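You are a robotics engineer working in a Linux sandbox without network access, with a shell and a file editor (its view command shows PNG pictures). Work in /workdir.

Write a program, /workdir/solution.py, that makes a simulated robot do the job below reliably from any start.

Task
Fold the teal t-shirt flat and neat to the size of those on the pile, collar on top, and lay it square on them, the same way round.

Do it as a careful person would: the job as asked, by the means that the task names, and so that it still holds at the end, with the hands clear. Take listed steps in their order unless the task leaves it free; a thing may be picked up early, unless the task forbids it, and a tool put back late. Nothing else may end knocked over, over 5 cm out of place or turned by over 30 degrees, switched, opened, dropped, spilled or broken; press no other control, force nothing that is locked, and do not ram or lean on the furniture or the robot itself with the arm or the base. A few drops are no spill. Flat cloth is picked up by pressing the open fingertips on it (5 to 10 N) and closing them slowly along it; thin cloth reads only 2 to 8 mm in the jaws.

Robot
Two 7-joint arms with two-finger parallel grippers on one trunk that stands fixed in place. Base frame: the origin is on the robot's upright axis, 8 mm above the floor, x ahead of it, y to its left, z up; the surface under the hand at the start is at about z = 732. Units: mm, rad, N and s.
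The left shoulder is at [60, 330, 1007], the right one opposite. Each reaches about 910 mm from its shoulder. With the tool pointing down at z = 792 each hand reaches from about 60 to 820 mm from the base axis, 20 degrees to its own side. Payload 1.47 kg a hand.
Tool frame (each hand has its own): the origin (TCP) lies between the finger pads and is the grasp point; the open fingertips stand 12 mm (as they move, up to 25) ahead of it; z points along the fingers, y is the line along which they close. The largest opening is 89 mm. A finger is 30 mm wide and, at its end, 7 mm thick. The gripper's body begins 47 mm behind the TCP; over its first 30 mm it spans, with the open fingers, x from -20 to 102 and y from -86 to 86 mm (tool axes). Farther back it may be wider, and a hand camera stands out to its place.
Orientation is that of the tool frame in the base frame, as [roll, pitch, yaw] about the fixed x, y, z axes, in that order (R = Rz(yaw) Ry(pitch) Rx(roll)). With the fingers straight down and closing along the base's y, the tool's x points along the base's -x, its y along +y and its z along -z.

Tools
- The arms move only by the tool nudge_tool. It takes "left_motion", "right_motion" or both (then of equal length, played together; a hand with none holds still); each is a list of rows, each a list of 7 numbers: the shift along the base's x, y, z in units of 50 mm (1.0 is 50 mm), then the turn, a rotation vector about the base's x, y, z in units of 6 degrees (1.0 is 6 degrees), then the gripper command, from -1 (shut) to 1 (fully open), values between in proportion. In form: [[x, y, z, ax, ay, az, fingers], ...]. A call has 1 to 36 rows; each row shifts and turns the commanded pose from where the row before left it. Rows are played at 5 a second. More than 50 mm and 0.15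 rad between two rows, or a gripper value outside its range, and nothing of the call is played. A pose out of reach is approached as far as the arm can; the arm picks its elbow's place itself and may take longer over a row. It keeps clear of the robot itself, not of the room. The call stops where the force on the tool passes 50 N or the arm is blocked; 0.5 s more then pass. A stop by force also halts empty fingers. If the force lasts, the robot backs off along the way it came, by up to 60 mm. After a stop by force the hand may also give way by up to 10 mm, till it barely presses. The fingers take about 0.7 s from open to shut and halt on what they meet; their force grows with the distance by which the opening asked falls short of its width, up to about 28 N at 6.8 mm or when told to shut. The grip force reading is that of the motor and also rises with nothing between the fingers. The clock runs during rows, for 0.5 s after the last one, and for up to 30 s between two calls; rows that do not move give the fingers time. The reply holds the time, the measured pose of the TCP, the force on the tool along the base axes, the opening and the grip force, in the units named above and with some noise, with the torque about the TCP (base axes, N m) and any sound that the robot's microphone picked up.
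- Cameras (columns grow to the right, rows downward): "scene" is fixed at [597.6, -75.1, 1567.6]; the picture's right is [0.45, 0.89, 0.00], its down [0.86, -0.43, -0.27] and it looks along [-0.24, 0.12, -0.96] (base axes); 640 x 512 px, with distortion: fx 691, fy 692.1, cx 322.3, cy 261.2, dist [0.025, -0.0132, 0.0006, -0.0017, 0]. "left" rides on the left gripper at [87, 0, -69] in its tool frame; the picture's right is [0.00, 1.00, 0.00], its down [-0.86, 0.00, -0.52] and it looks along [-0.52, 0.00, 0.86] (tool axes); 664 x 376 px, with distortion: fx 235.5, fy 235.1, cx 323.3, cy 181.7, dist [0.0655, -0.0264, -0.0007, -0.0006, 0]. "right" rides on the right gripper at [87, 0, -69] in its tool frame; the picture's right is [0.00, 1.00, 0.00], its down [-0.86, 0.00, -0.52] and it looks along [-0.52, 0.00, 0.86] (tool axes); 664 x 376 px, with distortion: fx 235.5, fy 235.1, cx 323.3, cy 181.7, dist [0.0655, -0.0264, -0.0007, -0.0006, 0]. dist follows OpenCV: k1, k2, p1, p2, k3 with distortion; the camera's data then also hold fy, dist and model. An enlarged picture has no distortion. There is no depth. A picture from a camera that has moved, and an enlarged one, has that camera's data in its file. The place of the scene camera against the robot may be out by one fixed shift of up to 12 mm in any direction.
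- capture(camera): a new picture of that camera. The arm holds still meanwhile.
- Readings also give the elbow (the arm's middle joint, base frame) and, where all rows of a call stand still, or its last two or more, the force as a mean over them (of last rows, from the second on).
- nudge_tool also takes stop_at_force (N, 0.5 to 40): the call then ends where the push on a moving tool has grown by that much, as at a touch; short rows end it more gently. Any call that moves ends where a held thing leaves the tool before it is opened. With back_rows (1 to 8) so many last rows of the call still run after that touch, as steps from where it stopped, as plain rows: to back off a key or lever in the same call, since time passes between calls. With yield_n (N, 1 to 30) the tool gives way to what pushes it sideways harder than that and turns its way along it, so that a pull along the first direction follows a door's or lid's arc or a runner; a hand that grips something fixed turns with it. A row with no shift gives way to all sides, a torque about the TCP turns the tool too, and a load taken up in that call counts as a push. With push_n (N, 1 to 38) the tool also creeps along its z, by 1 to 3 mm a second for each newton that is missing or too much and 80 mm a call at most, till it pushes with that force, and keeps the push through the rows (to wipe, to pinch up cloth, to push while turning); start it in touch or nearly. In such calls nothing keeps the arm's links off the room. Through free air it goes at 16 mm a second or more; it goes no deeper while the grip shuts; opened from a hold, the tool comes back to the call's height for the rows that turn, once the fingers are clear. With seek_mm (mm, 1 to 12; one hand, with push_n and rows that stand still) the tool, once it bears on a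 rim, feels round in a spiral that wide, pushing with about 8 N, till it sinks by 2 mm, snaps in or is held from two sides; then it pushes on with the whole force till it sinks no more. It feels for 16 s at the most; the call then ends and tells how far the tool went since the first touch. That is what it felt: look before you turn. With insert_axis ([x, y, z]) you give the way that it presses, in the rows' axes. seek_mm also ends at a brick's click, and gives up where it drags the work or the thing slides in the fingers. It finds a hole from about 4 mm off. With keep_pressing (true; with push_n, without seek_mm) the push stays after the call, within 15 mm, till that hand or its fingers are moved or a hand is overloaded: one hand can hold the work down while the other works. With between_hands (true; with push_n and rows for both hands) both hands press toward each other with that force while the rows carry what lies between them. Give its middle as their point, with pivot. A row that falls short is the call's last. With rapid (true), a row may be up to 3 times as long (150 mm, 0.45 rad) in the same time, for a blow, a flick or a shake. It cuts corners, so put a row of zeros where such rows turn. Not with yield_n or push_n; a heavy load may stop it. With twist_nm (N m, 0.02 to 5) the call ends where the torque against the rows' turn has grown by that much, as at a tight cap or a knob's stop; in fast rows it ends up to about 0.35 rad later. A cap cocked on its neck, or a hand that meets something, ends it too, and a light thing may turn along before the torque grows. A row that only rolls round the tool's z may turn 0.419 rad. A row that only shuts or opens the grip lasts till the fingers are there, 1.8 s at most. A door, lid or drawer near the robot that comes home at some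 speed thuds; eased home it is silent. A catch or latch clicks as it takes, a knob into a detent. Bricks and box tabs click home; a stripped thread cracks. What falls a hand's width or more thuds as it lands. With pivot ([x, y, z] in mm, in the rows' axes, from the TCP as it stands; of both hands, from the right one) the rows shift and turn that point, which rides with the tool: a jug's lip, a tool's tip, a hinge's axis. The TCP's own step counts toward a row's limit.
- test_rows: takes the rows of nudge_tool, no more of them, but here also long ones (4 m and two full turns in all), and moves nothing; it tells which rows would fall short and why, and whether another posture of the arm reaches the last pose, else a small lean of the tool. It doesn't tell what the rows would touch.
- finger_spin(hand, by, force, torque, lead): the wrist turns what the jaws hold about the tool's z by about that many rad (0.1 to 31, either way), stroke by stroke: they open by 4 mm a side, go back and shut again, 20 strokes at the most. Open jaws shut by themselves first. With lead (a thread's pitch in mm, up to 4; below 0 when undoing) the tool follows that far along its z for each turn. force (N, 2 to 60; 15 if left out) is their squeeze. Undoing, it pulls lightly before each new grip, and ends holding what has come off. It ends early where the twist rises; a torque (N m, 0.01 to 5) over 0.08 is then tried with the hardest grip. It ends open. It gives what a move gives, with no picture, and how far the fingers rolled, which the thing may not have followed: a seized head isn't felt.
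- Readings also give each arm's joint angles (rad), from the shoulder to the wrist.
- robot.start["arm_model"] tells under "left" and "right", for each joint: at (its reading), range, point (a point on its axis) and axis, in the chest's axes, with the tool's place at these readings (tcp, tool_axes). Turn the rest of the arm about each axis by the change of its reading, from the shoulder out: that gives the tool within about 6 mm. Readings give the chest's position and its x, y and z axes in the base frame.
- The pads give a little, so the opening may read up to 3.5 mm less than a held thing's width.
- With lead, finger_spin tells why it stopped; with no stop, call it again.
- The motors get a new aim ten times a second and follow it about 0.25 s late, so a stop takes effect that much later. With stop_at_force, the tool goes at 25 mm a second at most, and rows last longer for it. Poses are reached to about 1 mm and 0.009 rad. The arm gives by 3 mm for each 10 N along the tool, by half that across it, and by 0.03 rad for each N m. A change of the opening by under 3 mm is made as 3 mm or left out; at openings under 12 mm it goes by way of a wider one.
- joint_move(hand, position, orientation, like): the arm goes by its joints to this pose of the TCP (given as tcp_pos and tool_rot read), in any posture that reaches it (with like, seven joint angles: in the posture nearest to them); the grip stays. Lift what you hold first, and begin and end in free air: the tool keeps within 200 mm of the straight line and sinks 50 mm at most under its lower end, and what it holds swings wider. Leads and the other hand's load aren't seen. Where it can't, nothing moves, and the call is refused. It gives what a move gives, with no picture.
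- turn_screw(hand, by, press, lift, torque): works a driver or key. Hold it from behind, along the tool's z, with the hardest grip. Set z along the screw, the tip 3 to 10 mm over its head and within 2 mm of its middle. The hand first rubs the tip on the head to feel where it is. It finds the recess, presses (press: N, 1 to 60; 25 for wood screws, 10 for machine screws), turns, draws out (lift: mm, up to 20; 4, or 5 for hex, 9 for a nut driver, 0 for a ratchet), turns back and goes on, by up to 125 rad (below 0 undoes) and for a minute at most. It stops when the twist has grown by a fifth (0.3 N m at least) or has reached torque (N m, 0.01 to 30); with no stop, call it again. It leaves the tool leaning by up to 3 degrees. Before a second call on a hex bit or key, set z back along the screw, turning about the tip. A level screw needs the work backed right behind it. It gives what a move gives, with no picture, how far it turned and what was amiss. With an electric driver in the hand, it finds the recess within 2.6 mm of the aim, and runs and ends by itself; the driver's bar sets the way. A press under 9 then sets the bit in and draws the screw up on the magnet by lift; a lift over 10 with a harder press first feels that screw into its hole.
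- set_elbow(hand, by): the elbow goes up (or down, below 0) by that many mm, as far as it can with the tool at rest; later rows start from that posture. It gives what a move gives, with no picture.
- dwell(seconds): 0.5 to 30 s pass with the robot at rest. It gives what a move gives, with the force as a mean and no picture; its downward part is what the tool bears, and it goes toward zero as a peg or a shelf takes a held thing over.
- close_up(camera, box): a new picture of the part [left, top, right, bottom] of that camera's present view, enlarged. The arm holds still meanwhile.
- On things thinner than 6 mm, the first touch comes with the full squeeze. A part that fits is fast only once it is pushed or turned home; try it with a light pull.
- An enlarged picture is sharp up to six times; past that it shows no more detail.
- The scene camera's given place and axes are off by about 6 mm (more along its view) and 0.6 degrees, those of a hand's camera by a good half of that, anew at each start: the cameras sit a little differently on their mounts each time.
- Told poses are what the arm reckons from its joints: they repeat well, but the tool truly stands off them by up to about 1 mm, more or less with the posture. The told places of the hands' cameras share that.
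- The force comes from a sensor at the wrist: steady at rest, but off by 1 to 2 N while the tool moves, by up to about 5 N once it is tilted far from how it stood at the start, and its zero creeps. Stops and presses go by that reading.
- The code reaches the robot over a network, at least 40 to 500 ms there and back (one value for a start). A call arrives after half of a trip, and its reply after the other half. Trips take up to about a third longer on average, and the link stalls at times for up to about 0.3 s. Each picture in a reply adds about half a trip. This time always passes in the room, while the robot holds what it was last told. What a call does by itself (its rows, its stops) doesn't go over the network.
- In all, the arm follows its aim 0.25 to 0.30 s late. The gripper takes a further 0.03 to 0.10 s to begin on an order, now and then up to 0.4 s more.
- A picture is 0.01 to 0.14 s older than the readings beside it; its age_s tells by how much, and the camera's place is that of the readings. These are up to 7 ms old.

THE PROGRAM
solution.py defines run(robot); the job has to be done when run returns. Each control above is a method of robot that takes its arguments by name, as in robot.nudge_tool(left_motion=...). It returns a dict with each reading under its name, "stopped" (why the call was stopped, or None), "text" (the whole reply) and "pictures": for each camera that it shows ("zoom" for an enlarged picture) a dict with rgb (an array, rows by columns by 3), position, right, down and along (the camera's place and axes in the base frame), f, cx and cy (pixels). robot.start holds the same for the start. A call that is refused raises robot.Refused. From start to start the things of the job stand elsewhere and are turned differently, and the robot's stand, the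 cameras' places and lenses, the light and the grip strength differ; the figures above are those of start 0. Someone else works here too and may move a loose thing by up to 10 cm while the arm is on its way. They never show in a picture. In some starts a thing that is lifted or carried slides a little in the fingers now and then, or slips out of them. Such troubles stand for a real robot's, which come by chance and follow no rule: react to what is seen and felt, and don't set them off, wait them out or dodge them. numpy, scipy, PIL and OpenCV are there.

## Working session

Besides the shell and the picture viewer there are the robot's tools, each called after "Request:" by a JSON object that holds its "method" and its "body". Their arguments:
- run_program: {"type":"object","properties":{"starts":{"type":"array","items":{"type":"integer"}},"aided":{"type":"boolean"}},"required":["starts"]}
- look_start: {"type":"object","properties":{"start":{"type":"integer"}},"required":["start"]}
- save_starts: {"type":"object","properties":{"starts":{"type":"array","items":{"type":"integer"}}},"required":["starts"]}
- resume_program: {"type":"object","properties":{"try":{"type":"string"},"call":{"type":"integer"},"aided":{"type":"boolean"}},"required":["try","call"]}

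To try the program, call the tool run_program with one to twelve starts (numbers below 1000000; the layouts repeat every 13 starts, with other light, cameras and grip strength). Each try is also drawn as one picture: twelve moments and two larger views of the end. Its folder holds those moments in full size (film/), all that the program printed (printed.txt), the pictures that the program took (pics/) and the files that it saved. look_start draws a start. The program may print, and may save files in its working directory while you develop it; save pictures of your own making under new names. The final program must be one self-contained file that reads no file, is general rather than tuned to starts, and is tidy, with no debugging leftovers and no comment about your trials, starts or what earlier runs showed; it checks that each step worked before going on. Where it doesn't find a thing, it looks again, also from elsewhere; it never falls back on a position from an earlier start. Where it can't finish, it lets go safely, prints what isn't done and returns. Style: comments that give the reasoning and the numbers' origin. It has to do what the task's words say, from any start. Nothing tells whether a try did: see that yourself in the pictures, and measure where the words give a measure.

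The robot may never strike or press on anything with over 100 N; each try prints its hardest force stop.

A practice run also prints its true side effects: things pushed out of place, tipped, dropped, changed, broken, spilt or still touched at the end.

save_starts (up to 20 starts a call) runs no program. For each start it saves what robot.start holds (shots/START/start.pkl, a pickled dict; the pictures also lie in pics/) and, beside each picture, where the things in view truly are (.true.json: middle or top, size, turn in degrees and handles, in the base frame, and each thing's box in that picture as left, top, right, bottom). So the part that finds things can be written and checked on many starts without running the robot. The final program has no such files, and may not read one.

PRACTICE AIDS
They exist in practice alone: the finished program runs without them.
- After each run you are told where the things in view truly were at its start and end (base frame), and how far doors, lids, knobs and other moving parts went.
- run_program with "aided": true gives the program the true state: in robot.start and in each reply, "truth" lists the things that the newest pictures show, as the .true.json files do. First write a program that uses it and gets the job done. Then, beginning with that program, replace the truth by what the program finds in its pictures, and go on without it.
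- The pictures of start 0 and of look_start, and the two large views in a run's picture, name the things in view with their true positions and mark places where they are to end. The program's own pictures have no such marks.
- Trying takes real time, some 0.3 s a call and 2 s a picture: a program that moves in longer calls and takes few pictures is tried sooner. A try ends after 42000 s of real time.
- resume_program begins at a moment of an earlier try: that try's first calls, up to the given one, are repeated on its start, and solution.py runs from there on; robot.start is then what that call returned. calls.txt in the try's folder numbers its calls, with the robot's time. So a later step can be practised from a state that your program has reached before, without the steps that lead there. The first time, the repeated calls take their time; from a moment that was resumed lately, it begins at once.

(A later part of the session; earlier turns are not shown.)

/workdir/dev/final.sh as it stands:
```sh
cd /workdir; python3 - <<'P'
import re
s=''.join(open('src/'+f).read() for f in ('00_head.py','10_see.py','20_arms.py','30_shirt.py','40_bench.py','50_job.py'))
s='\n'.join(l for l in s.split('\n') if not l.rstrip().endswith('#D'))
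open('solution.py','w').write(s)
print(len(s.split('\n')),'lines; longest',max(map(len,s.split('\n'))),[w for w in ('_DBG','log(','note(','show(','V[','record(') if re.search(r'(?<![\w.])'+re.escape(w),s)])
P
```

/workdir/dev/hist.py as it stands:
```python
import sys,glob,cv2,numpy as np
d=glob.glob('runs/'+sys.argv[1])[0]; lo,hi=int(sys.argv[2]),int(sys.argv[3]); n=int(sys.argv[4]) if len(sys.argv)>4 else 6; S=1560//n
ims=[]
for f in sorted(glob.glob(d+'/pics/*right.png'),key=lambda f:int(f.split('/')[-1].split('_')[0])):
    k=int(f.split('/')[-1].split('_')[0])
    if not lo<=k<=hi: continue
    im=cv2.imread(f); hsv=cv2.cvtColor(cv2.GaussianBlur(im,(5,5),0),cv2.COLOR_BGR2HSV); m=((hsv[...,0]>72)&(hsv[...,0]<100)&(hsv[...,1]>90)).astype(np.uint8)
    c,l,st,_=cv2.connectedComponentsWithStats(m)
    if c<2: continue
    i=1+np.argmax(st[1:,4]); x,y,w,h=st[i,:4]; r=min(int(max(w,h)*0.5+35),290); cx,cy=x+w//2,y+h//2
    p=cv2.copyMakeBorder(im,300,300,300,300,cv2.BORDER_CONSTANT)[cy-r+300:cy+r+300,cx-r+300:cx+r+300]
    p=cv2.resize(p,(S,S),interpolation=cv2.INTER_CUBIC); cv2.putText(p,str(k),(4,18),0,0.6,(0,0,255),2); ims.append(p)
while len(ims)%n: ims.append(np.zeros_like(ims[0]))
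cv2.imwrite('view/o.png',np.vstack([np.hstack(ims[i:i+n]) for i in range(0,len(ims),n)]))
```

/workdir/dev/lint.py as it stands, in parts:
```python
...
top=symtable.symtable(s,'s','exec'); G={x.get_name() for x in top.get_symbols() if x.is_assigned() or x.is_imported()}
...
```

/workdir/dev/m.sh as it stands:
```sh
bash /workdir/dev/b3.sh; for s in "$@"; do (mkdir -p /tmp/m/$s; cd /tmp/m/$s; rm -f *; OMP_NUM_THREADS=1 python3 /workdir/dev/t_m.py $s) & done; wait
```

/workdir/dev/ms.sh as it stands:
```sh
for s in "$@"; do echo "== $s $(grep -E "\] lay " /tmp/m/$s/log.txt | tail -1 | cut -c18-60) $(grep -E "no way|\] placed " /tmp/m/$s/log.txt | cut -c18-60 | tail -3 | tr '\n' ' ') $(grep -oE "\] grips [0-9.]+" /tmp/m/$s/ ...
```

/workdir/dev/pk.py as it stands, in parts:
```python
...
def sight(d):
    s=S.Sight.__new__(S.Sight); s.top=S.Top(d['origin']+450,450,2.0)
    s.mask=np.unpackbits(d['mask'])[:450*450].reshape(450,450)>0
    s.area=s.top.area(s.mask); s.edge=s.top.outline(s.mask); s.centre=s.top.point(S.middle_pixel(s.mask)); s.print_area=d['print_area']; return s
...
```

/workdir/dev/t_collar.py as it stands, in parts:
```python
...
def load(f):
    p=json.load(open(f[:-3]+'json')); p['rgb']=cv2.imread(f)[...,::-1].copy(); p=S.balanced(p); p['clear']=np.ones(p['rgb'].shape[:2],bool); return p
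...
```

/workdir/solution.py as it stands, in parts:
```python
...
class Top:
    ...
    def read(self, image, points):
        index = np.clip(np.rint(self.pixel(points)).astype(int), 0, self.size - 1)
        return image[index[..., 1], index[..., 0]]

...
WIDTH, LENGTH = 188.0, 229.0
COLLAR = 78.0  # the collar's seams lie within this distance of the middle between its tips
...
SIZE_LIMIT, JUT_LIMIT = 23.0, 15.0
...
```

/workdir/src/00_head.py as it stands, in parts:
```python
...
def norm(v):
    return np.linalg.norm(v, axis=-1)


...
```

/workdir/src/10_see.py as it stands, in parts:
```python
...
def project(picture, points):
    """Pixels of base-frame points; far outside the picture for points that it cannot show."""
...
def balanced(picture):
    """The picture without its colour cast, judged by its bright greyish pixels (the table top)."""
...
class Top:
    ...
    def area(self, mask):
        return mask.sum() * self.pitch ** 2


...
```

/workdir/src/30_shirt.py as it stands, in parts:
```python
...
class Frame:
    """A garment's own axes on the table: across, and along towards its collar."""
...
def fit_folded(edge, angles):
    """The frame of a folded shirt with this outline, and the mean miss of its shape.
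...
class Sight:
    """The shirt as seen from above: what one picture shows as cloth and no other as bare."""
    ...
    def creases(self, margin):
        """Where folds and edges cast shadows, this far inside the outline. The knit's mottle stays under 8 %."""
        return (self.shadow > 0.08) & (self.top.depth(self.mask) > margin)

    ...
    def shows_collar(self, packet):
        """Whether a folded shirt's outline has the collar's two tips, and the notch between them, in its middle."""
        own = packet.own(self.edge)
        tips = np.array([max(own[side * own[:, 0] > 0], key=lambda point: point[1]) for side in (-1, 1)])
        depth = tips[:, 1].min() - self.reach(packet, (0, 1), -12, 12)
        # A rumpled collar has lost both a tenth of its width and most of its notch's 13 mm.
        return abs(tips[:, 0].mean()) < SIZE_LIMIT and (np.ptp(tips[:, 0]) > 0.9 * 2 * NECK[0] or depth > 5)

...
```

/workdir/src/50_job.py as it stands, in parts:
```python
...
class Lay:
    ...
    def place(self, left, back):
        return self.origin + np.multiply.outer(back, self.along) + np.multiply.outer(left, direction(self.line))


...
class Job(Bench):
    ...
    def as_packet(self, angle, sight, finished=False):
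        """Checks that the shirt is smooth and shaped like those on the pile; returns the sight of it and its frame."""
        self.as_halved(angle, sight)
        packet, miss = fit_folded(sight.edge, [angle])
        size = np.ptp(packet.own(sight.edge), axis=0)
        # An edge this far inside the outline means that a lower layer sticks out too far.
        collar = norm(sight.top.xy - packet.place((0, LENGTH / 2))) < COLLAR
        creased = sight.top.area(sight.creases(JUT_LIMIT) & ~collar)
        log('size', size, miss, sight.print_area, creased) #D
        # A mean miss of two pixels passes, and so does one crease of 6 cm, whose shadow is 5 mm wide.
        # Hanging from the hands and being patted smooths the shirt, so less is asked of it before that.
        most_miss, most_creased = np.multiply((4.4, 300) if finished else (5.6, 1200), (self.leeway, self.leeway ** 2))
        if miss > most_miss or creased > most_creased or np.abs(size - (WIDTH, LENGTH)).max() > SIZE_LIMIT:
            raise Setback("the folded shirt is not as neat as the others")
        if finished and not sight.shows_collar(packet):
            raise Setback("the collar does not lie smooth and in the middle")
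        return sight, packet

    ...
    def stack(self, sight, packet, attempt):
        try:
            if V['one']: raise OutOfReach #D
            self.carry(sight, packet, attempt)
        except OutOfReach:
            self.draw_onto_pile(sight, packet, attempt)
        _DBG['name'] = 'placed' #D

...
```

View /workdir/view/o.png

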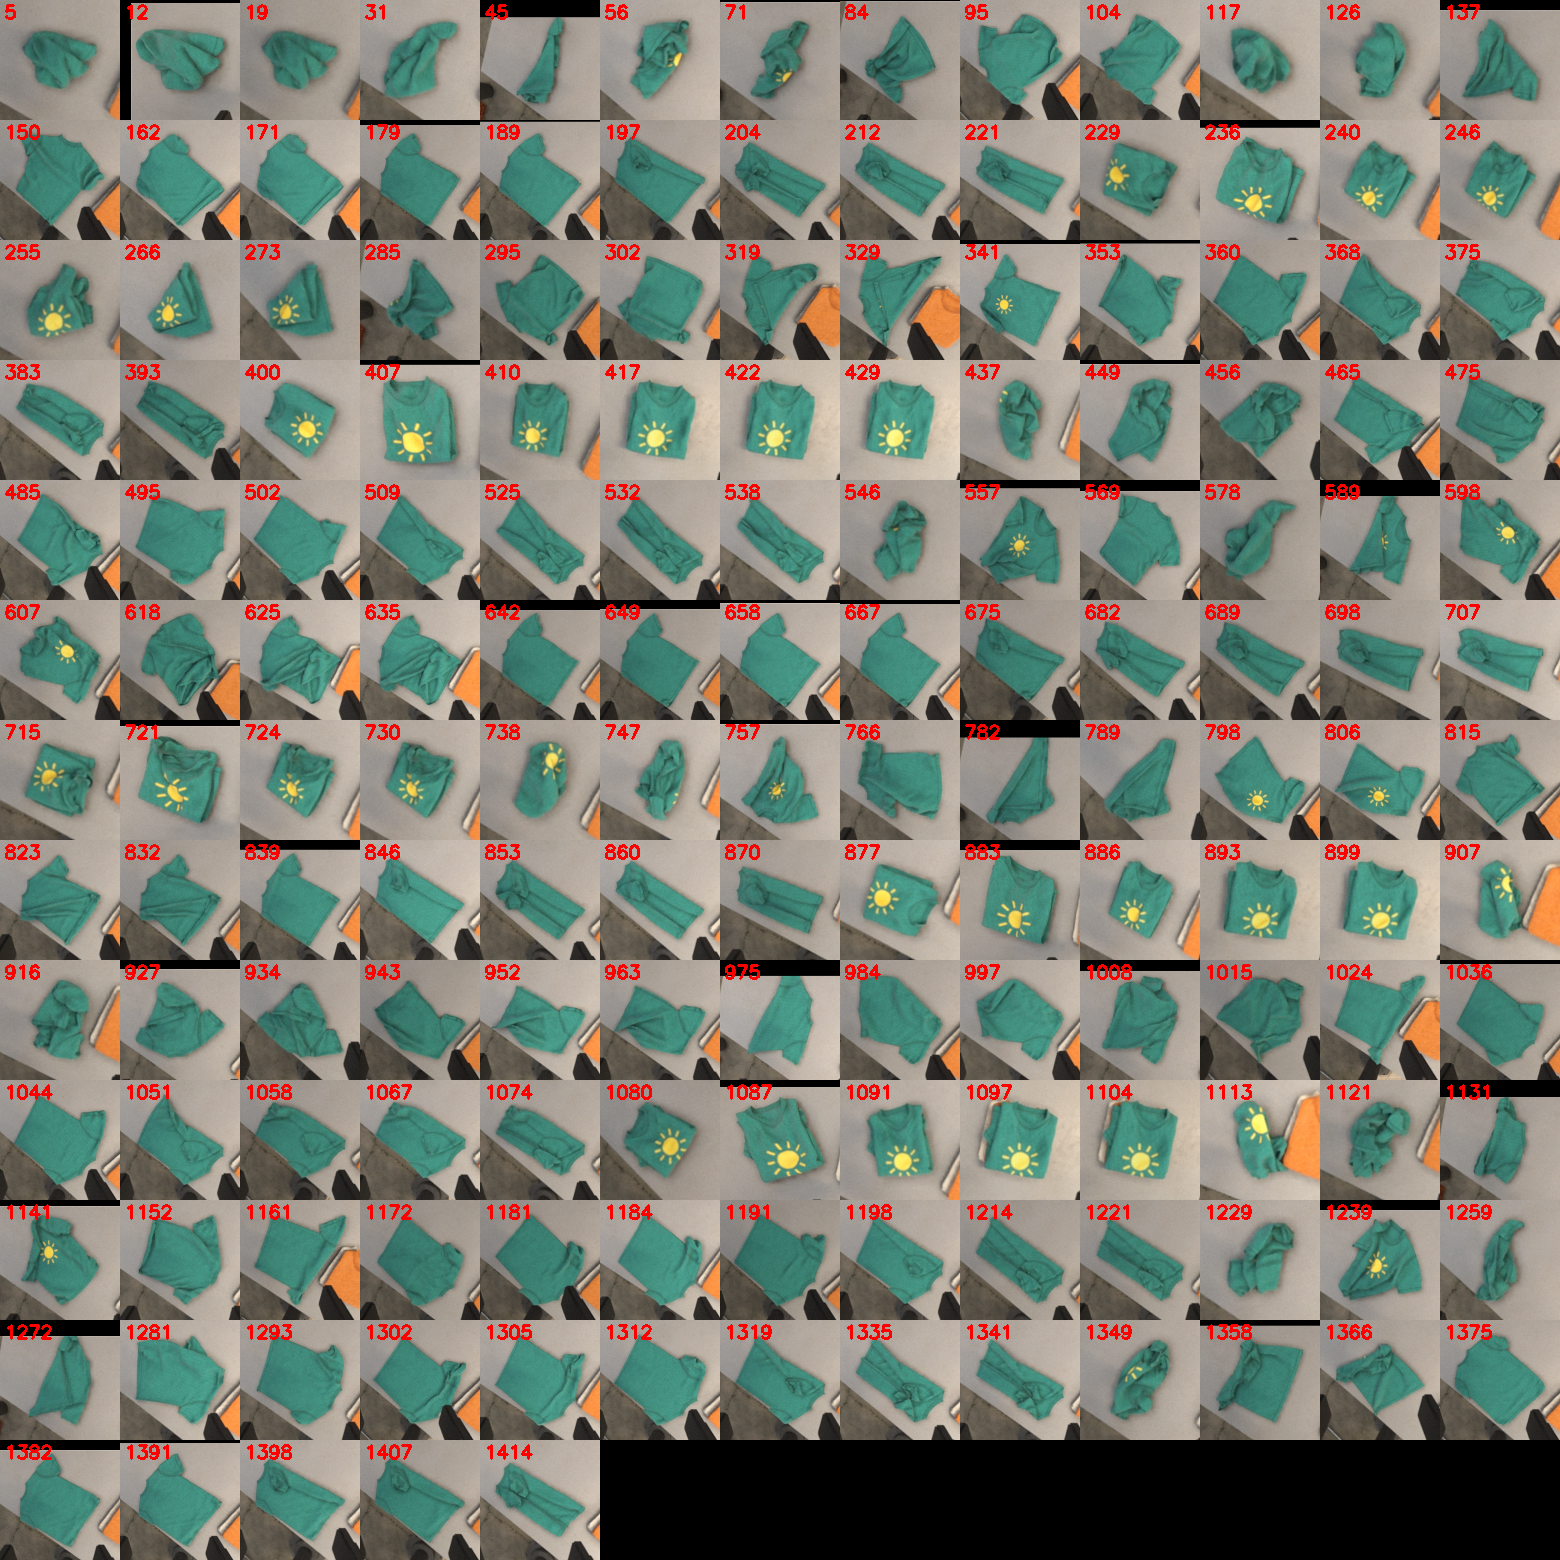

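```bash
cd /workdir && cat > dev/t_rej.py <<'P'
import sys,glob,json,cv2,numpy as np
sys.path.insert(0,'.'); import solution as S
ims=[]
for d,ks,(x,y,z,t) in (('055_start270',(417,422,893,1097),(450,-646,780,-142)),('054_start257',(105,473,676),(629,-525,765,-97)),('054_start259',(121,),(557,-342,773,-83))):
  for k in ks:
    f=f'runs/{d}/pics/{k:03d}_right.png'
    p=json.load(open(f[:-3]+'json')); p['rgb']=cv2.imread(f)[...,::-1].copy(); p=S.balanced(p); p['clear']=np.ones(p['rgb'].shape[:2],bool)
    pile=S.Frame((x,y),np.radians(t+90)); s=S.Sight([p],pile.origin,z+10.5+8)
    own=pile.own(s.edge); fr,miss=S.fit_folded(s.edge,[pile.angle])
    beyond=np.array([own.max(0),-own.min(0)])-(94.5,114.5)
    collar = S.norm(s.top.xy - fr.place((0, S.LENGTH / 2))) < S.COLLAR
    print(d,k,np.ptp(fr.own(s.edge),axis=0).round(),beyond.round().ravel(),'miss',round(miss,1),'creased',s.top.area(s.creases(15)&~collar),s.shows_collar(fr))
    g=np.stack(np.meshgrid(np.arange(-190,190)*0.8,-np.arange(-190,190)*0.8),-1)
    im=cv2.remap(p['rgb'],S.project(p,np.dstack([pile.place(g),np.full(g.shape[:2],z+18)])),None,cv2.INTER_CUBIC)[...,::-1].copy()
    for m,c in((0,(0,140,255)),(15,(0,0,255))):
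        cv2.rectangle(im,(int(190-(94.5+m)/.8),int(190-(114.5+m)/.8)),(int(190+(94.5+m)/.8),int(190+(114.5+m)/.8)),c,1)
    cv2.putText(im,d[-3:]+':'+str(k),(4,18),0,0.6,(0,0,255),2); ims.append(im)
cv2.imwrite('view/o.png',np.vstack([np.hstack(ims[i:i+4]) for i in range(0,len(ims),4)]))
P
python3 dev/t_rej.py
```

```text
055_start270 417 [201. 227.] [10. -8.  8. 10.] miss 3.6 creased 540.0 True
055_start270 422 [200. 232.] [ 9. -4.  8. 12.] miss 3.3 creased 400.0 True
055_start270 893 [216. 224.] [17. -9. 10.  5.] miss 6.7 creased 692.0 True
055_start270 1097 [214. 218.] [29. -4. -5. -7.] miss 4.9 creased 592.0 True
054_start257 105 [200. 224.] [-2. -3. 15.  5.] miss 5.6 creased 508.0 True
054_start257 473 [225. 208.] [ 14.  -9.  25. -10.] miss 10.8 creased 1316.0 True
054_start257 676 [214. 225.] [10. -4. 21.  2.] miss 4.6 creased 364.0 True
054_start259 121 [208. 234.] [12. 11.  7. -6.] miss 4.0 creased 352.0 True
```

View /workdir/view/o.png

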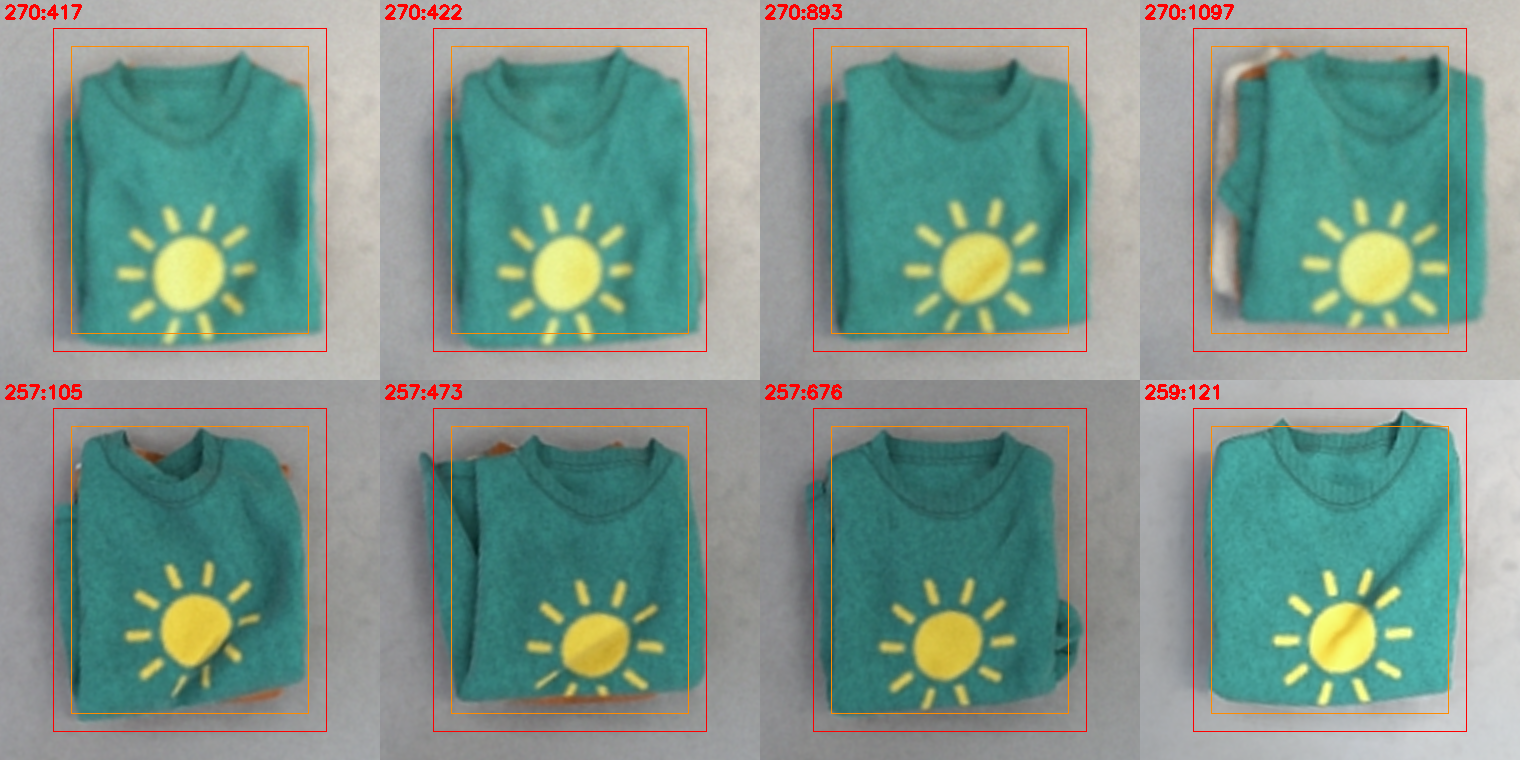

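```bash
cd /workdir && sed -i "s/'creased',s.top.area(s.creases(15)&~collar)/'creased',[s.top.area(s.creases(m)\&~collar) for m in (15,18,20,25)],'at u',np.percentile(fr.own(s.top.xy[s.creases(15)\&~collar])[:,0],(10,50,90)).round()/" dev/t_rej.py && python3 dev/t_rej.py
```

```text
055_start270 417 [201. 227.] [10. -8.  8. 10.] miss 3.6 creased [np.float64(540.0), np.float64(332.0), np.float64(228.0), np.float64(72.0)] at u [-83.  74.  79.] True
055_start270 422 [200. 232.] [ 9. -4.  8. 12.] miss 3.3 creased [np.float64(400.0), np.float64(276.0), np.float64(240.0), np.float64(172.0)] at u [-83.  45.  77.] True
055_start270 893 [216. 224.] [17. -9. 10.  5.] miss 6.7 creased [np.float64(692.0), np.float64(572.0), np.float64(504.0), np.float64(356.0)] at u [-89.  74.  83.] True
055_start270 1097 [214. 218.] [29. -4. -5. -7.] miss 4.9 creased [np.float64(592.0), np.float64(432.0), np.float64(312.0), np.float64(108.0)] at u [-85. -80.  26.] True
054_start257 105 [200. 224.] [-2. -3. 15.  5.] miss 5.6 creased [np.float64(508.0), np.float64(328.0), np.float64(292.0), np.float64(188.0)] at u [-80.  46.  78.] True
054_start257 473 [225. 208.] [ 14.  -9.  25. -10.] miss 10.8 creased [np.float64(1316.0), np.float64(1228.0), np.float64(1156.0), np.float64(940.0)] at u [-87. -81. -75.] True
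054_start257 676 [214. 225.] [10. -4. 21.  2.] miss 4.6 creased [np.float64(364.0), np.float64(252.0), np.float64(184.0), np.float64(140.0)] at u [-83.  58.  94.] True
054_start259 121 [208. 234.] [12. 11.  7. -6.] miss 4.0 creased [np.float64(352.0), np.float64(352.0), np.float64(352.0), np.float64(336.0)] at u [46. 61. 74.] True
```

```bash
cd /workdir && python3 - <<'P'
def sub(f, a, b):
    s = open('src/'+f).read()
    assert s.count(a) == 1, (f, a, s.count(a))
    open('src/'+f, 'w').write(s.replace(a, b))
sub('50_job.py', '''        # An edge this far inside the outline means that a lower layer sticks out too far.
        collar = norm(sight.top.xy - packet.place((0, LENGTH / 2))) < COLLAR
        creased = sight.top.area(sight.creases(JUT_LIMIT) & ~collar)
''', '''        collar = norm(sight.top.xy - packet.place((0, LENGTH / 2))) < COLLAR
        # A lower layer may stick out a little, and the shadow of the edge over it reaches 3 mm farther in.
        creased = sight.top.area(sight.creases(JUT_LIMIT + 3) & ~collar)
''')
P
(timeout 550 bash dev/m.sh 0 10; bash dev/ms.sh 0 10) 2>&1 | tail -8 | cut -c1-300; grep -h follow /tmp/m/*/log.txt | tail -4; bash dev/final.sh; python3 dev/lint.py; rm -rf old/src_v17; cp -r src old/src_v17; cp solution.py old/final_v17.py
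```

```text
1858 solution.py
== 0  lay [732, 89] 90.0 [-1.  0.] 295.16 ] placed [-96, -119] [96, 114] 0.95 ] placed [-96, -118] [96, 113] 0.96  0.85 1.55 1.36 1.28 1.01 2.82 0.78 
== 10  lay [777, -58] 90.0 [-1.  0.] 295.15  no way [24, 48] 0 0  placed [-103, -119] [89, 113] 0.96 ] placed [-103, -119] [89, 113] 0.96  1.4 1.86 2.04 1.25 2.0 3.66 0.31 
[    4 121.8 c106] follow [array([0., 0.]), array([0., 0.])]
[    4 139.2 c114] follow [array([0., 0.]), array([0., 0.])]
[    4 120.6 c96] follow [array([0., 0.]), array([0., 0.])]
[    4 138.0 c103] follow [array([0., 0.]), array([0., 0.])]
1749 lines; longest 120 []
```

Request:
{"method": "run_program", "body": {"starts": [272,273,274,275,276,277,278,279,280,281], "aided": false}}

```text
start 272: the program ran to its end; ended at 332 s after 125 calls; force stops 0; side effects: none; picture: runs/056_start272/film.png
truly, at the start (base frame, mm): teal t-shirt middle [543.0, 49.0, 762.0], its own corners (two of the hem, then the upper outer ends) [[555.0, 35.0, 738.0], [551.0, 102.0, 738.0], [547.0, 144.0, 742.0], [569.0, -46.0, 738.0]], the middle of its top edge [594.0, 152.0, 738.0], 24% lying open; folded orange t-shirt middle [557.0, -342.0, 768.0], turned -83.0 degrees; folded white t-shirt middle [569.0, -331.0, 747.0], turned -85.0 degrees
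truly, at the end (base frame, mm): teal t-shirt middle [541.0, -343.0, 789.0], its own corners (two of the hem, then the upper outer ends) [[605.0, -303.0, 785.0], [610.0, -388.0, 786.0], [558.0, -406.0, 787.0], [553.0, -367.0, 783.0]], the middle of its top edge [664.0, -316.0, 780.0], 30% lying open; folded orange t-shirt middle [557.0, -342.0, 768.0], turned -83.0 degrees; folded white t-shirt middle [569.0, -331.0, 747.0], turned -85.0 degrees

start 273: the program ran to its end; ended at 657 s after 256 calls; force stops 0; side effects: none; picture: runs/056_start273/film.png
truly, at the start (base frame, mm): teal t-shirt middle [540.0, 31.0, 761.0], its own corners (two of the hem, then the upper outer ends) [[553.0, 16.0, 736.0], [552.0, 83.0, 736.0], [550.0, 125.0, 740.0], [562.0, -66.0, 736.0]], the middle of its top edge [597.0, 131.0, 737.0], 24% lying open; folded orange t-shirt middle [463.0, -245.0, 766.0], turned -102.0 degrees; folded white t-shirt middle [472.0, -248.0, 745.0], turned -104.0 degrees
truly, at the end (base frame, mm): teal t-shirt middle [449.0, -243.0, 788.0], its own corners (two of the hem, then the upper outer ends) [[541.0, -227.0, 784.0], [529.0, -277.0, 788.0], [420.0, -227.0, 782.0], [470.0, -307.0, 790.0]], the middle of its top edge [570.0, -271.0, 778.0], 27% lying open; folded orange t-shirt middle [463.0, -245.0, 766.0], turned -102.0 degrees; folded white t-shirt middle [472.0, -248.0, 745.0], turned -104.0 degrees

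start 274: the program ran to its end; ended at 209 s after 88 calls; force stops 0; side effects: none; picture: runs/056_start274/film.png
truly, at the start (base frame, mm): teal t-shirt middle [583.0, -67.0, 773.0], its own corners (two of the hem, then the upper outer ends) [[602.0, -67.0, 749.0], [549.0, -26.0, 749.0], [516.0, 0.0, 753.0], [671.0, -112.0, 748.0]], the middle of its top edge [541.0, 40.0, 749.0], 24% lying open; folded orange t-shirt middle [546.0, -301.0, 779.0], turned -60.0 degrees; folded white t-shirt middle [552.0, -295.0, 758.0], turned -62.0 degrees
truly, at the end (base frame, mm): teal t-shirt middle [535.0, -308.0, 800.0], its own corners (two of the hem, then the upper outer ends) [[579.0, -242.0, 794.0], [612.0, -305.0, 794.0], [540.0, -264.0, 797.0], [555.0, -314.0, 799.0]], the middle of its top edge [641.0, -250.0, 791.0], 29% lying open; folded orange t-shirt middle [546.0, -301.0, 779.0], turned -60.0 degrees; folded white t-shirt middle [552.0, -295.0, 758.0], turned -62.0 degrees

start 275: the program ran to its end; ended at 206 s after 86 calls; force stops 0; side effects: none; picture: runs/056_start275/film.png
truly, at the start (base frame, mm): teal t-shirt middle [606.0, -69.0, 767.0], its own corners (two of the hem, then the upper outer ends) [[625.0, -68.0, 743.0], [572.0, -27.0, 743.0], [538.0, -2.0, 747.0], [695.0, -112.0, 742.0]], the middle of its top edge [563.0, 38.0, 743.0], 24% lying open; folded orange t-shirt middle [506.0, -448.0, 773.0], turned -109.0 degrees; folded white t-shirt middle [516.0, -447.0, 751.0], turned -111.0 degrees
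truly, at the end (base frame, mm): teal t-shirt middle [504.0, -447.0, 794.0], its own corners (two of the hem, then the upper outer ends) [[594.0, -430.0, 793.0], [552.0, -517.0, 793.0], [477.0, -491.0, 798.0], [516.0, -478.0, 797.0]], the middle of its top edge [619.0, -479.0, 785.0], 30% lying open; folded orange t-shirt middle [506.0, -448.0, 773.0], turned -109.0 degrees; folded white t-shirt middle [516.0, -447.0, 751.0], turned -111.0 degrees

start 276: the program ran to its end; ended at 231 s after 95 calls; force stops 0; side effects: none; picture: runs/056_start276/film.png
truly, at the start (base frame, mm): teal t-shirt middle [378.0, -57.0, 768.0], its own corners (two of the hem, then the upper outer ends) [[396.0, -63.0, 744.0], [360.0, -7.0, 744.0], [337.0, 29.0, 748.0], [446.0, -128.0, 744.0]], the middle of its top edge [374.0, 58.0, 744.0], 24% lying open; folded orange t-shirt middle [446.0, -394.0, 774.0], turned -98.0 degrees; folded white t-shirt middle [456.0, -397.0, 753.0], turned -101.0 degrees
truly, at the end (base frame, mm): teal t-shirt middle [430.0, -396.0, 795.0], its own corners (two of the hem, then the upper outer ends) [[517.0, -358.0, 793.0], [500.0, -433.0, 793.0], [409.0, -395.0, 789.0], [463.0, -441.0, 798.0]], the middle of its top edge [550.0, -411.0, 786.0], 29% lying open; folded orange t-shirt middle [446.0, -394.0, 774.0], turned -98.0 degrees; folded white t-shirt middle [456.0, -397.0, 753.0], turned -101.0 degrees

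start 277: the program ran to its end; ended at 203 s after 86 calls; force stops 0; side effects: none; picture: runs/056_start277/film.png
truly, at the start (base frame, mm): teal t-shirt middle [581.0, 59.0, 764.0], its own corners (two of the hem, then the upper outer ends) [[600.0, 58.0, 740.0], [549.0, 102.0, 740.0], [517.0, 129.0, 744.0], [667.0, 10.0, 740.0]], the middle of its top edge [544.0, 168.0, 740.0], 24% lying open
truly, at the end (base frame, mm): teal t-shirt middle [626.0, -288.0, 791.0], its own corners (two of the hem, then the upper outer ends) [[705.0, -268.0, 785.0], [681.0, -332.0, 788.0], [631.0, -284.0, 785.0], [653.0, -323.0, 792.0]], the middle of its top edge [748.0, -303.0, 782.0], 30% lying open; folded orange t-shirt middle [639.0, -298.0, 770.0], turned -101.0 degrees; folded white t-shirt middle [648.0, -296.0, 749.0], turned -104.0 degrees

start 278: the program ran to its end; ended at 203 s after 85 calls; force stops 0; side effects: none; picture: runs/056_start278/film.png
truly, at the start (base frame, mm): teal t-shirt middle [573.0, -106.0, 769.0], its own corners (two of the hem, then the upper outer ends) [[589.0, -116.0, 744.0], [568.0, -53.0, 745.0], [554.0, -13.0, 749.0], [622.0, -192.0, 744.0]], the middle of its top edge [597.0, 6.0, 745.0], 24% lying open; folded orange t-shirt middle [534.0, -350.0, 774.0], turned -83.0 degrees; folded white t-shirt middle [545.0, -343.0, 753.0], turned -85.0 degrees
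truly, at the end (base frame, mm): teal t-shirt middle [522.0, -349.0, 795.0], its own corners (two of the hem, then the upper outer ends) [[592.0, -305.0, 791.0], [600.0, -369.0, 794.0], [526.0, -311.0, 792.0], [559.0, -386.0, 798.0]], the middle of its top edge [644.0, -340.0, 786.0], 29% lying open; folded orange t-shirt middle [534.0, -350.0, 774.0], turned -83.0 degrees; folded white t-shirt middle [545.0, -343.0, 753.0], turned -85.0 degrees

start 279: the program ran to its end; ended at 200 s after 87 calls; force stops 0; side effects: none; picture: runs/056_start279/film.png
truly, at the start (base frame, mm): teal t-shirt middle [510.0, -10.0, 772.0], its own corners (two of the hem, then the upper outer ends) [[528.0, -14.0, 748.0], [487.0, 38.0, 748.0], [460.0, 71.0, 752.0], [585.0, -74.0, 747.0]], the middle of its top edge [494.0, 104.0, 748.0], 24% lying open; folded orange t-shirt middle [471.0, -217.0, 778.0], turned -106.0 degrees; folded white t-shirt middle [480.0, -214.0, 756.0], turned -108.0 degrees
truly, at the end (base frame, mm): teal t-shirt middle [465.0, -210.0, 798.0], its own corners (two of the hem, then the upper outer ends) [[551.0, -200.0, 797.0], [522.0, -267.0, 796.0], [496.0, -164.0, 796.0], [485.0, -237.0, 797.0]], the middle of its top edge [583.0, -235.0, 789.0], 29% lying open; folded orange t-shirt middle [471.0, -217.0, 778.0], turned -106.0 degrees; folded white t-shirt middle [480.0, -214.0, 756.0], turned -108.0 degrees

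start 280: the program ran to its end; ended at 242 s after 94 calls; force stops 0; side effects: none; picture: runs/056_start280/film.png
truly, at the start (base frame, mm): teal t-shirt middle [517.0, -64.0, 770.0], its own corners (two of the hem, then the upper outer ends) [[534.0, -74.0, 745.0], [510.0, -11.0, 745.0], [495.0, 28.0, 749.0], [570.0, -148.0, 745.0]], the middle of its top edge [537.0, 49.0, 745.0], 24% lying open; folded orange t-shirt middle [613.0, -346.0, 775.0], turned -68.0 degrees; folded white t-shirt middle [621.0, -339.0, 754.0], turned -70.0 degrees
truly, at the end (base frame, mm): teal t-shirt middle [600.0, -353.0, 796.0], its own corners (two of the hem, then the upper outer ends) [[654.0, -292.0, 794.0], [675.0, -349.0, 793.0], [598.0, -298.0, 795.0], [639.0, -369.0, 798.0]], the middle of its top edge [715.0, -308.0, 787.0], 29% lying open; folded orange t-shirt middle [613.0, -346.0, 775.0], turned -68.0 degrees; folded white t-shirt middle [621.0, -339.0, 754.0], turned -70.0 degrees

start 281: the program ran to its end; ended at 1507 s after 635 calls; force stops 0; side effects: none; picture: runs/056_start281/film.png
truly, at the start (base frame, mm): teal t-shirt middle [640.0, 20.0, 760.0], its own corners (two of the hem, then the upper outer ends) [[655.0, 9.0, 735.0], [638.0, 73.0, 736.0], [626.0, 114.0, 740.0], [684.0, -69.0, 735.0]], the middle of its top edge [670.0, 131.0, 736.0], 24% lying open; folded orange t-shirt middle [712.0, -269.0, 765.0], turned -72.0 degrees; folded white t-shirt middle [721.0, -257.0, 744.0], turned -75.0 degrees
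truly, at the end (base frame, mm): teal t-shirt middle [703.0, -274.0, 787.0], its own corners (two of the hem, then the upper outer ends) [[775.0, -173.0, 783.0], [782.0, -266.0, 786.0], [700.0, -282.0, 780.0], [744.0, -310.0, 790.0]], the middle of its top edge [817.0, -239.0, 777.0], 28% lying open; folded orange t-shirt middle [712.0, -269.0, 765.0], turned -72.0 degrees; folded white t-shirt middle [721.0, -257.0, 744.0], turned -75.0 degrees
```

```bash
cd /workdir && cmp solution.py old/final_v17.py && echo same; python3 dev/meas.py 056_272:557,-342,768,-83 056_273:463,-245,766,-102 056_274:546,-301,779,-60 056_275:506,-448,773,-109 056_276:446,-394,774,-98 056_277:639,-298,770,-101 056_278:534,-350,774,-83 056_279:471,-217,778,-106 056_280:613,-346,775,-68 056_281:712,-269,765,-72; cat runs/056_*/printed.txt; grep -nE "open\(|imwrite|truth|pickle|print\(|#D" solution.py
```

```text
same
056_272 size [199. 243.] (pile 189x229) beyond edges [-1.  6. 10.  9.] turn 1.7 miss 2.6
056_273 size [186. 230.] (pile 189x229) beyond edges [ 2.  4. -3. -2.] turn -2.3 miss 2.8
056_274 size [198. 235.] (pile 189x229) beyond edges [-1. -2. 10.  8.] turn 0.1 miss 2.5
056_275 size [204. 236.] (pile 189x229) beyond edges [ 1. 13. 15. -7.] turn -2.0 miss 2.9
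056_276 size [191. 239.] (pile 189x229) beyond edges [14.  4. -5.  8.] turn 3.1 miss 2.5
056_277 size [195. 239.] (pile 189x229) beyond edges [-1.  5. 11.  7.] turn 2.2 miss 2.7
056_278 size [190. 237.] (pile 189x229) beyond edges [ 4. -0. -0.  9.] turn 1.1 miss 2.6
056_279 size [196. 232.] (pile 189x229) beyond edges [ 1.  6.  5. -2.] turn 1.5 miss 2.7
056_280 size [189. 238.] (pile 189x229) beyond edges [ 5.  4. -2.  4.] turn 1.5 miss 2.4
056_281 size [185. 231.] (pile 189x229) beyond edges [-3.  3. -1. -0.] turn 0.5 miss 2.7
1748:    print("The shirt is not neatly on the pile:", trouble)
```

View /workdir/view/o.png

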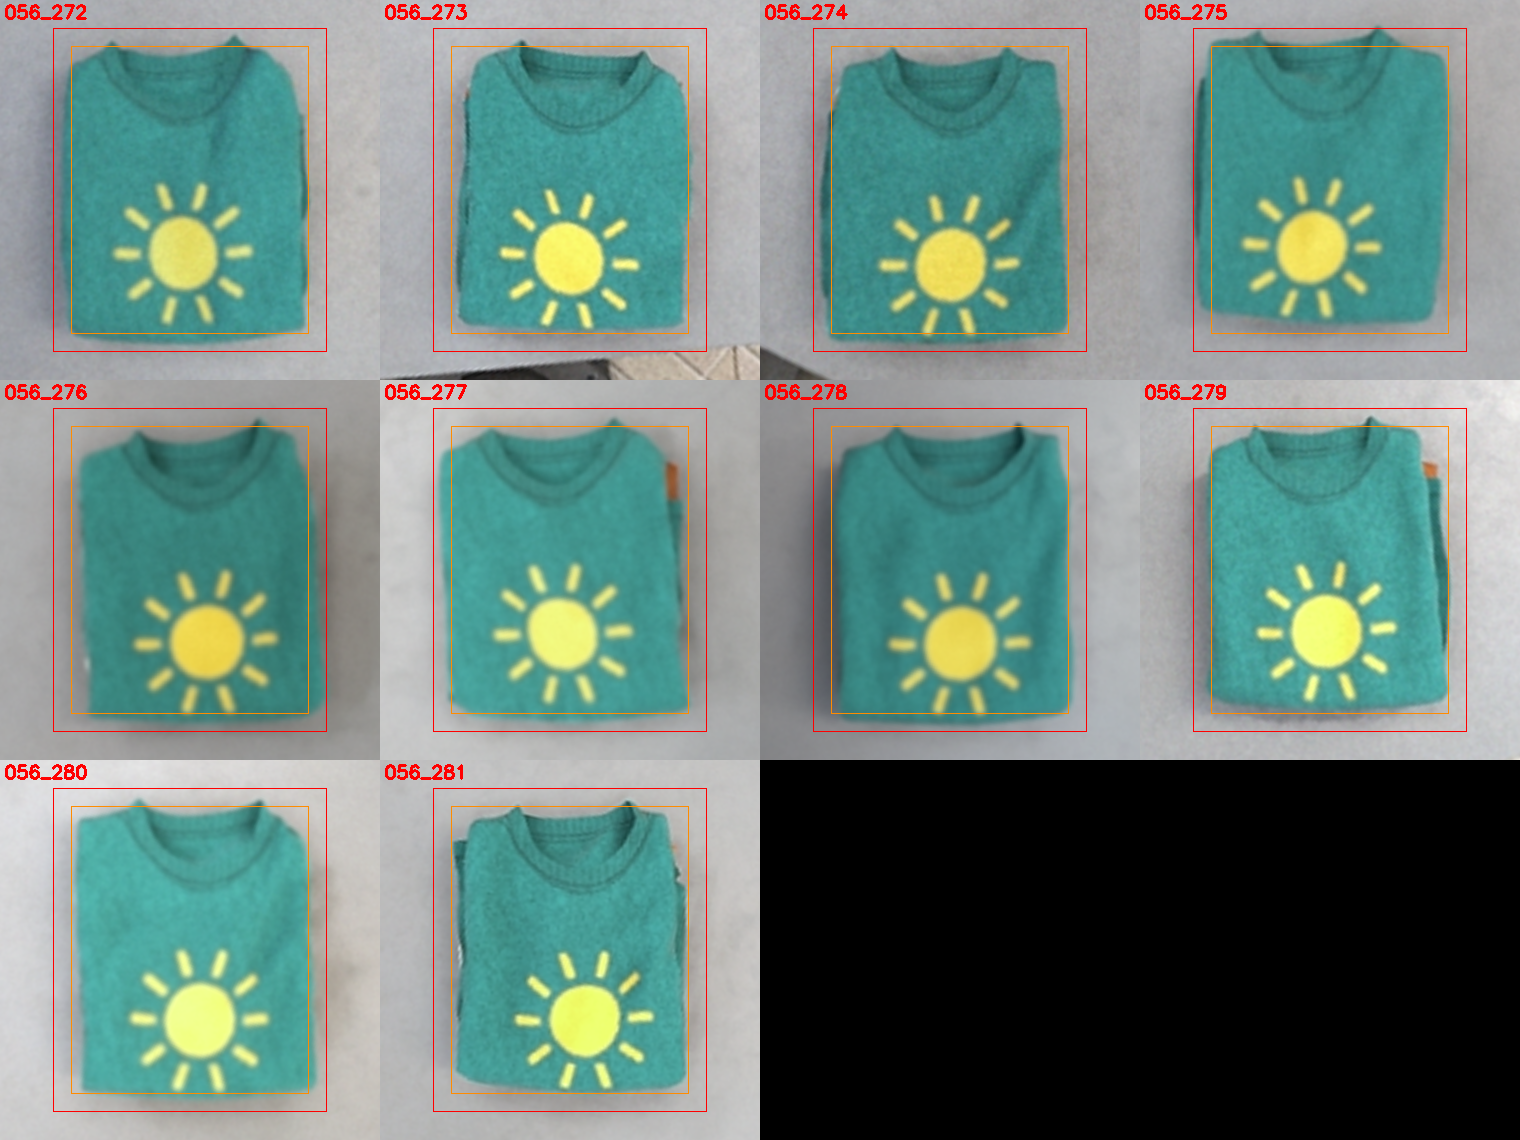

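View /workdir/runs/056_start281/film.png

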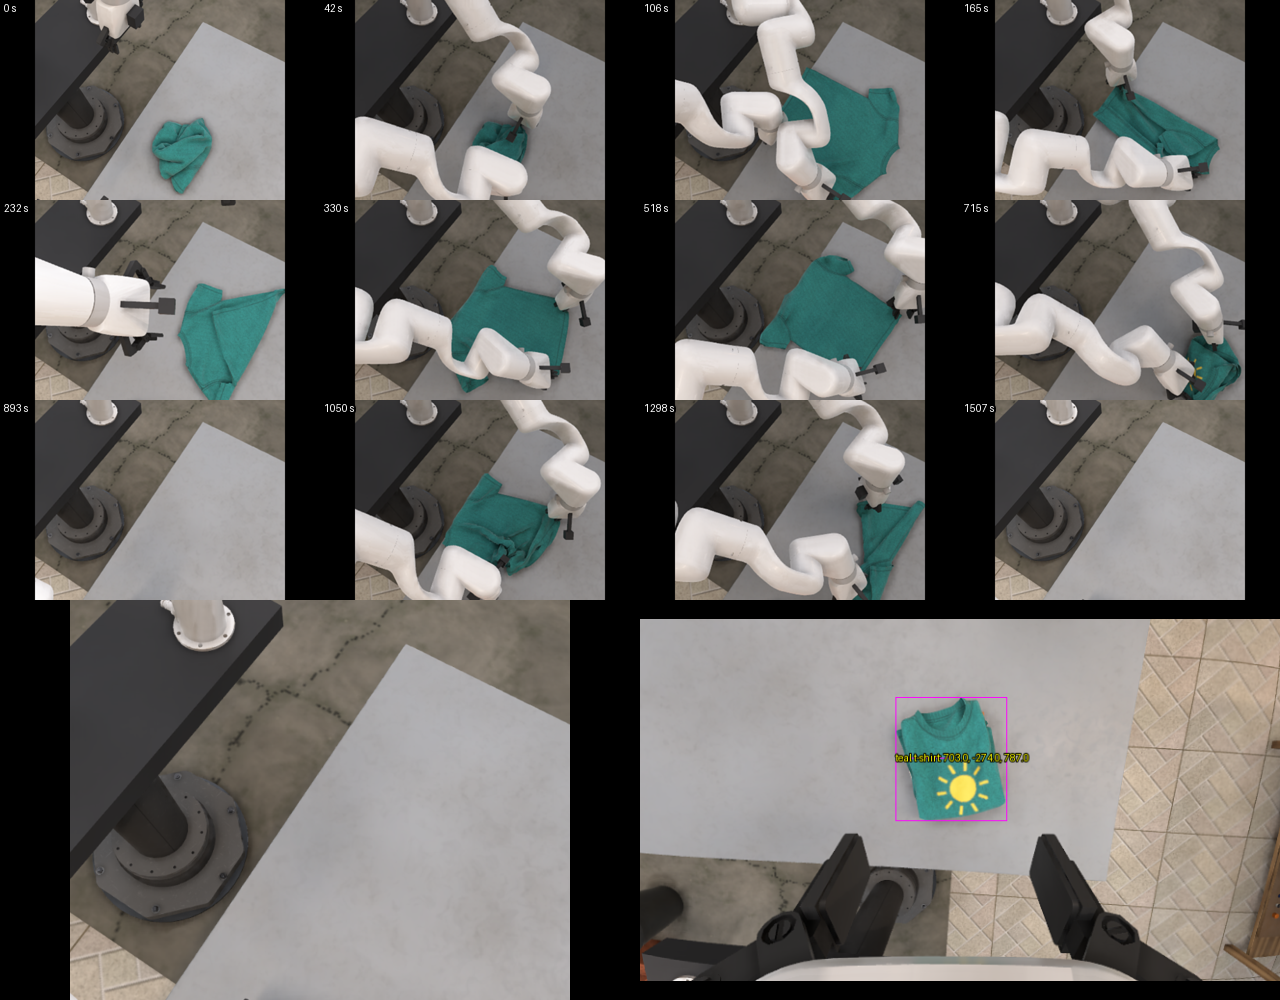

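```bash
cd /workdir; for s in 272 273; do python3 dev/hist.py 056_start$s 20 900 12; cp view/o.png view/h$s.png; done; python3 -c "
import cv2,numpy as np
cv2.imwrite('view/o.png',np.vstack([np.vstack([cv2.imread(f'view/h{s}.png'),np.full((8,1560,3),255,np.uint8)]) for s in (272,273)]))"; cmp solution.py old/final_v17.py && echo unchanged
```

```text
unchanged
```

View /workdir/view/o.png

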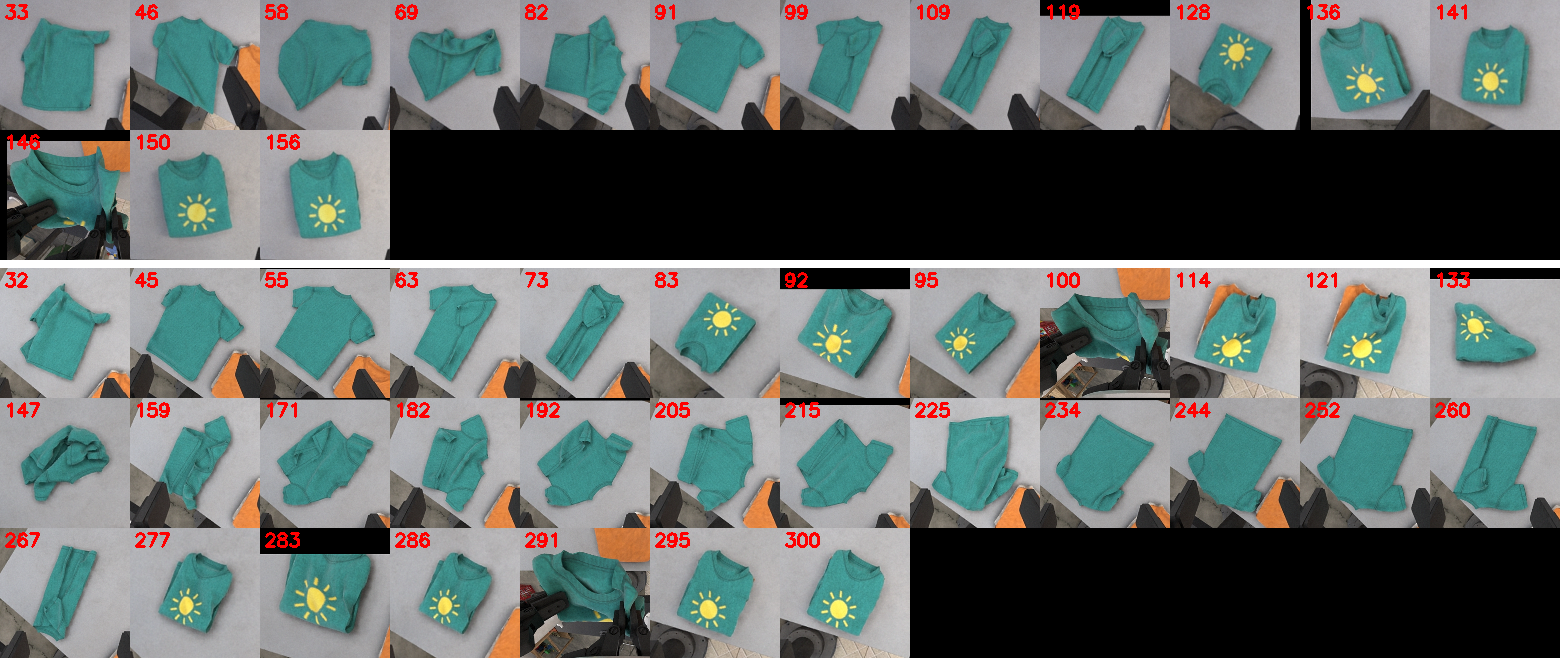

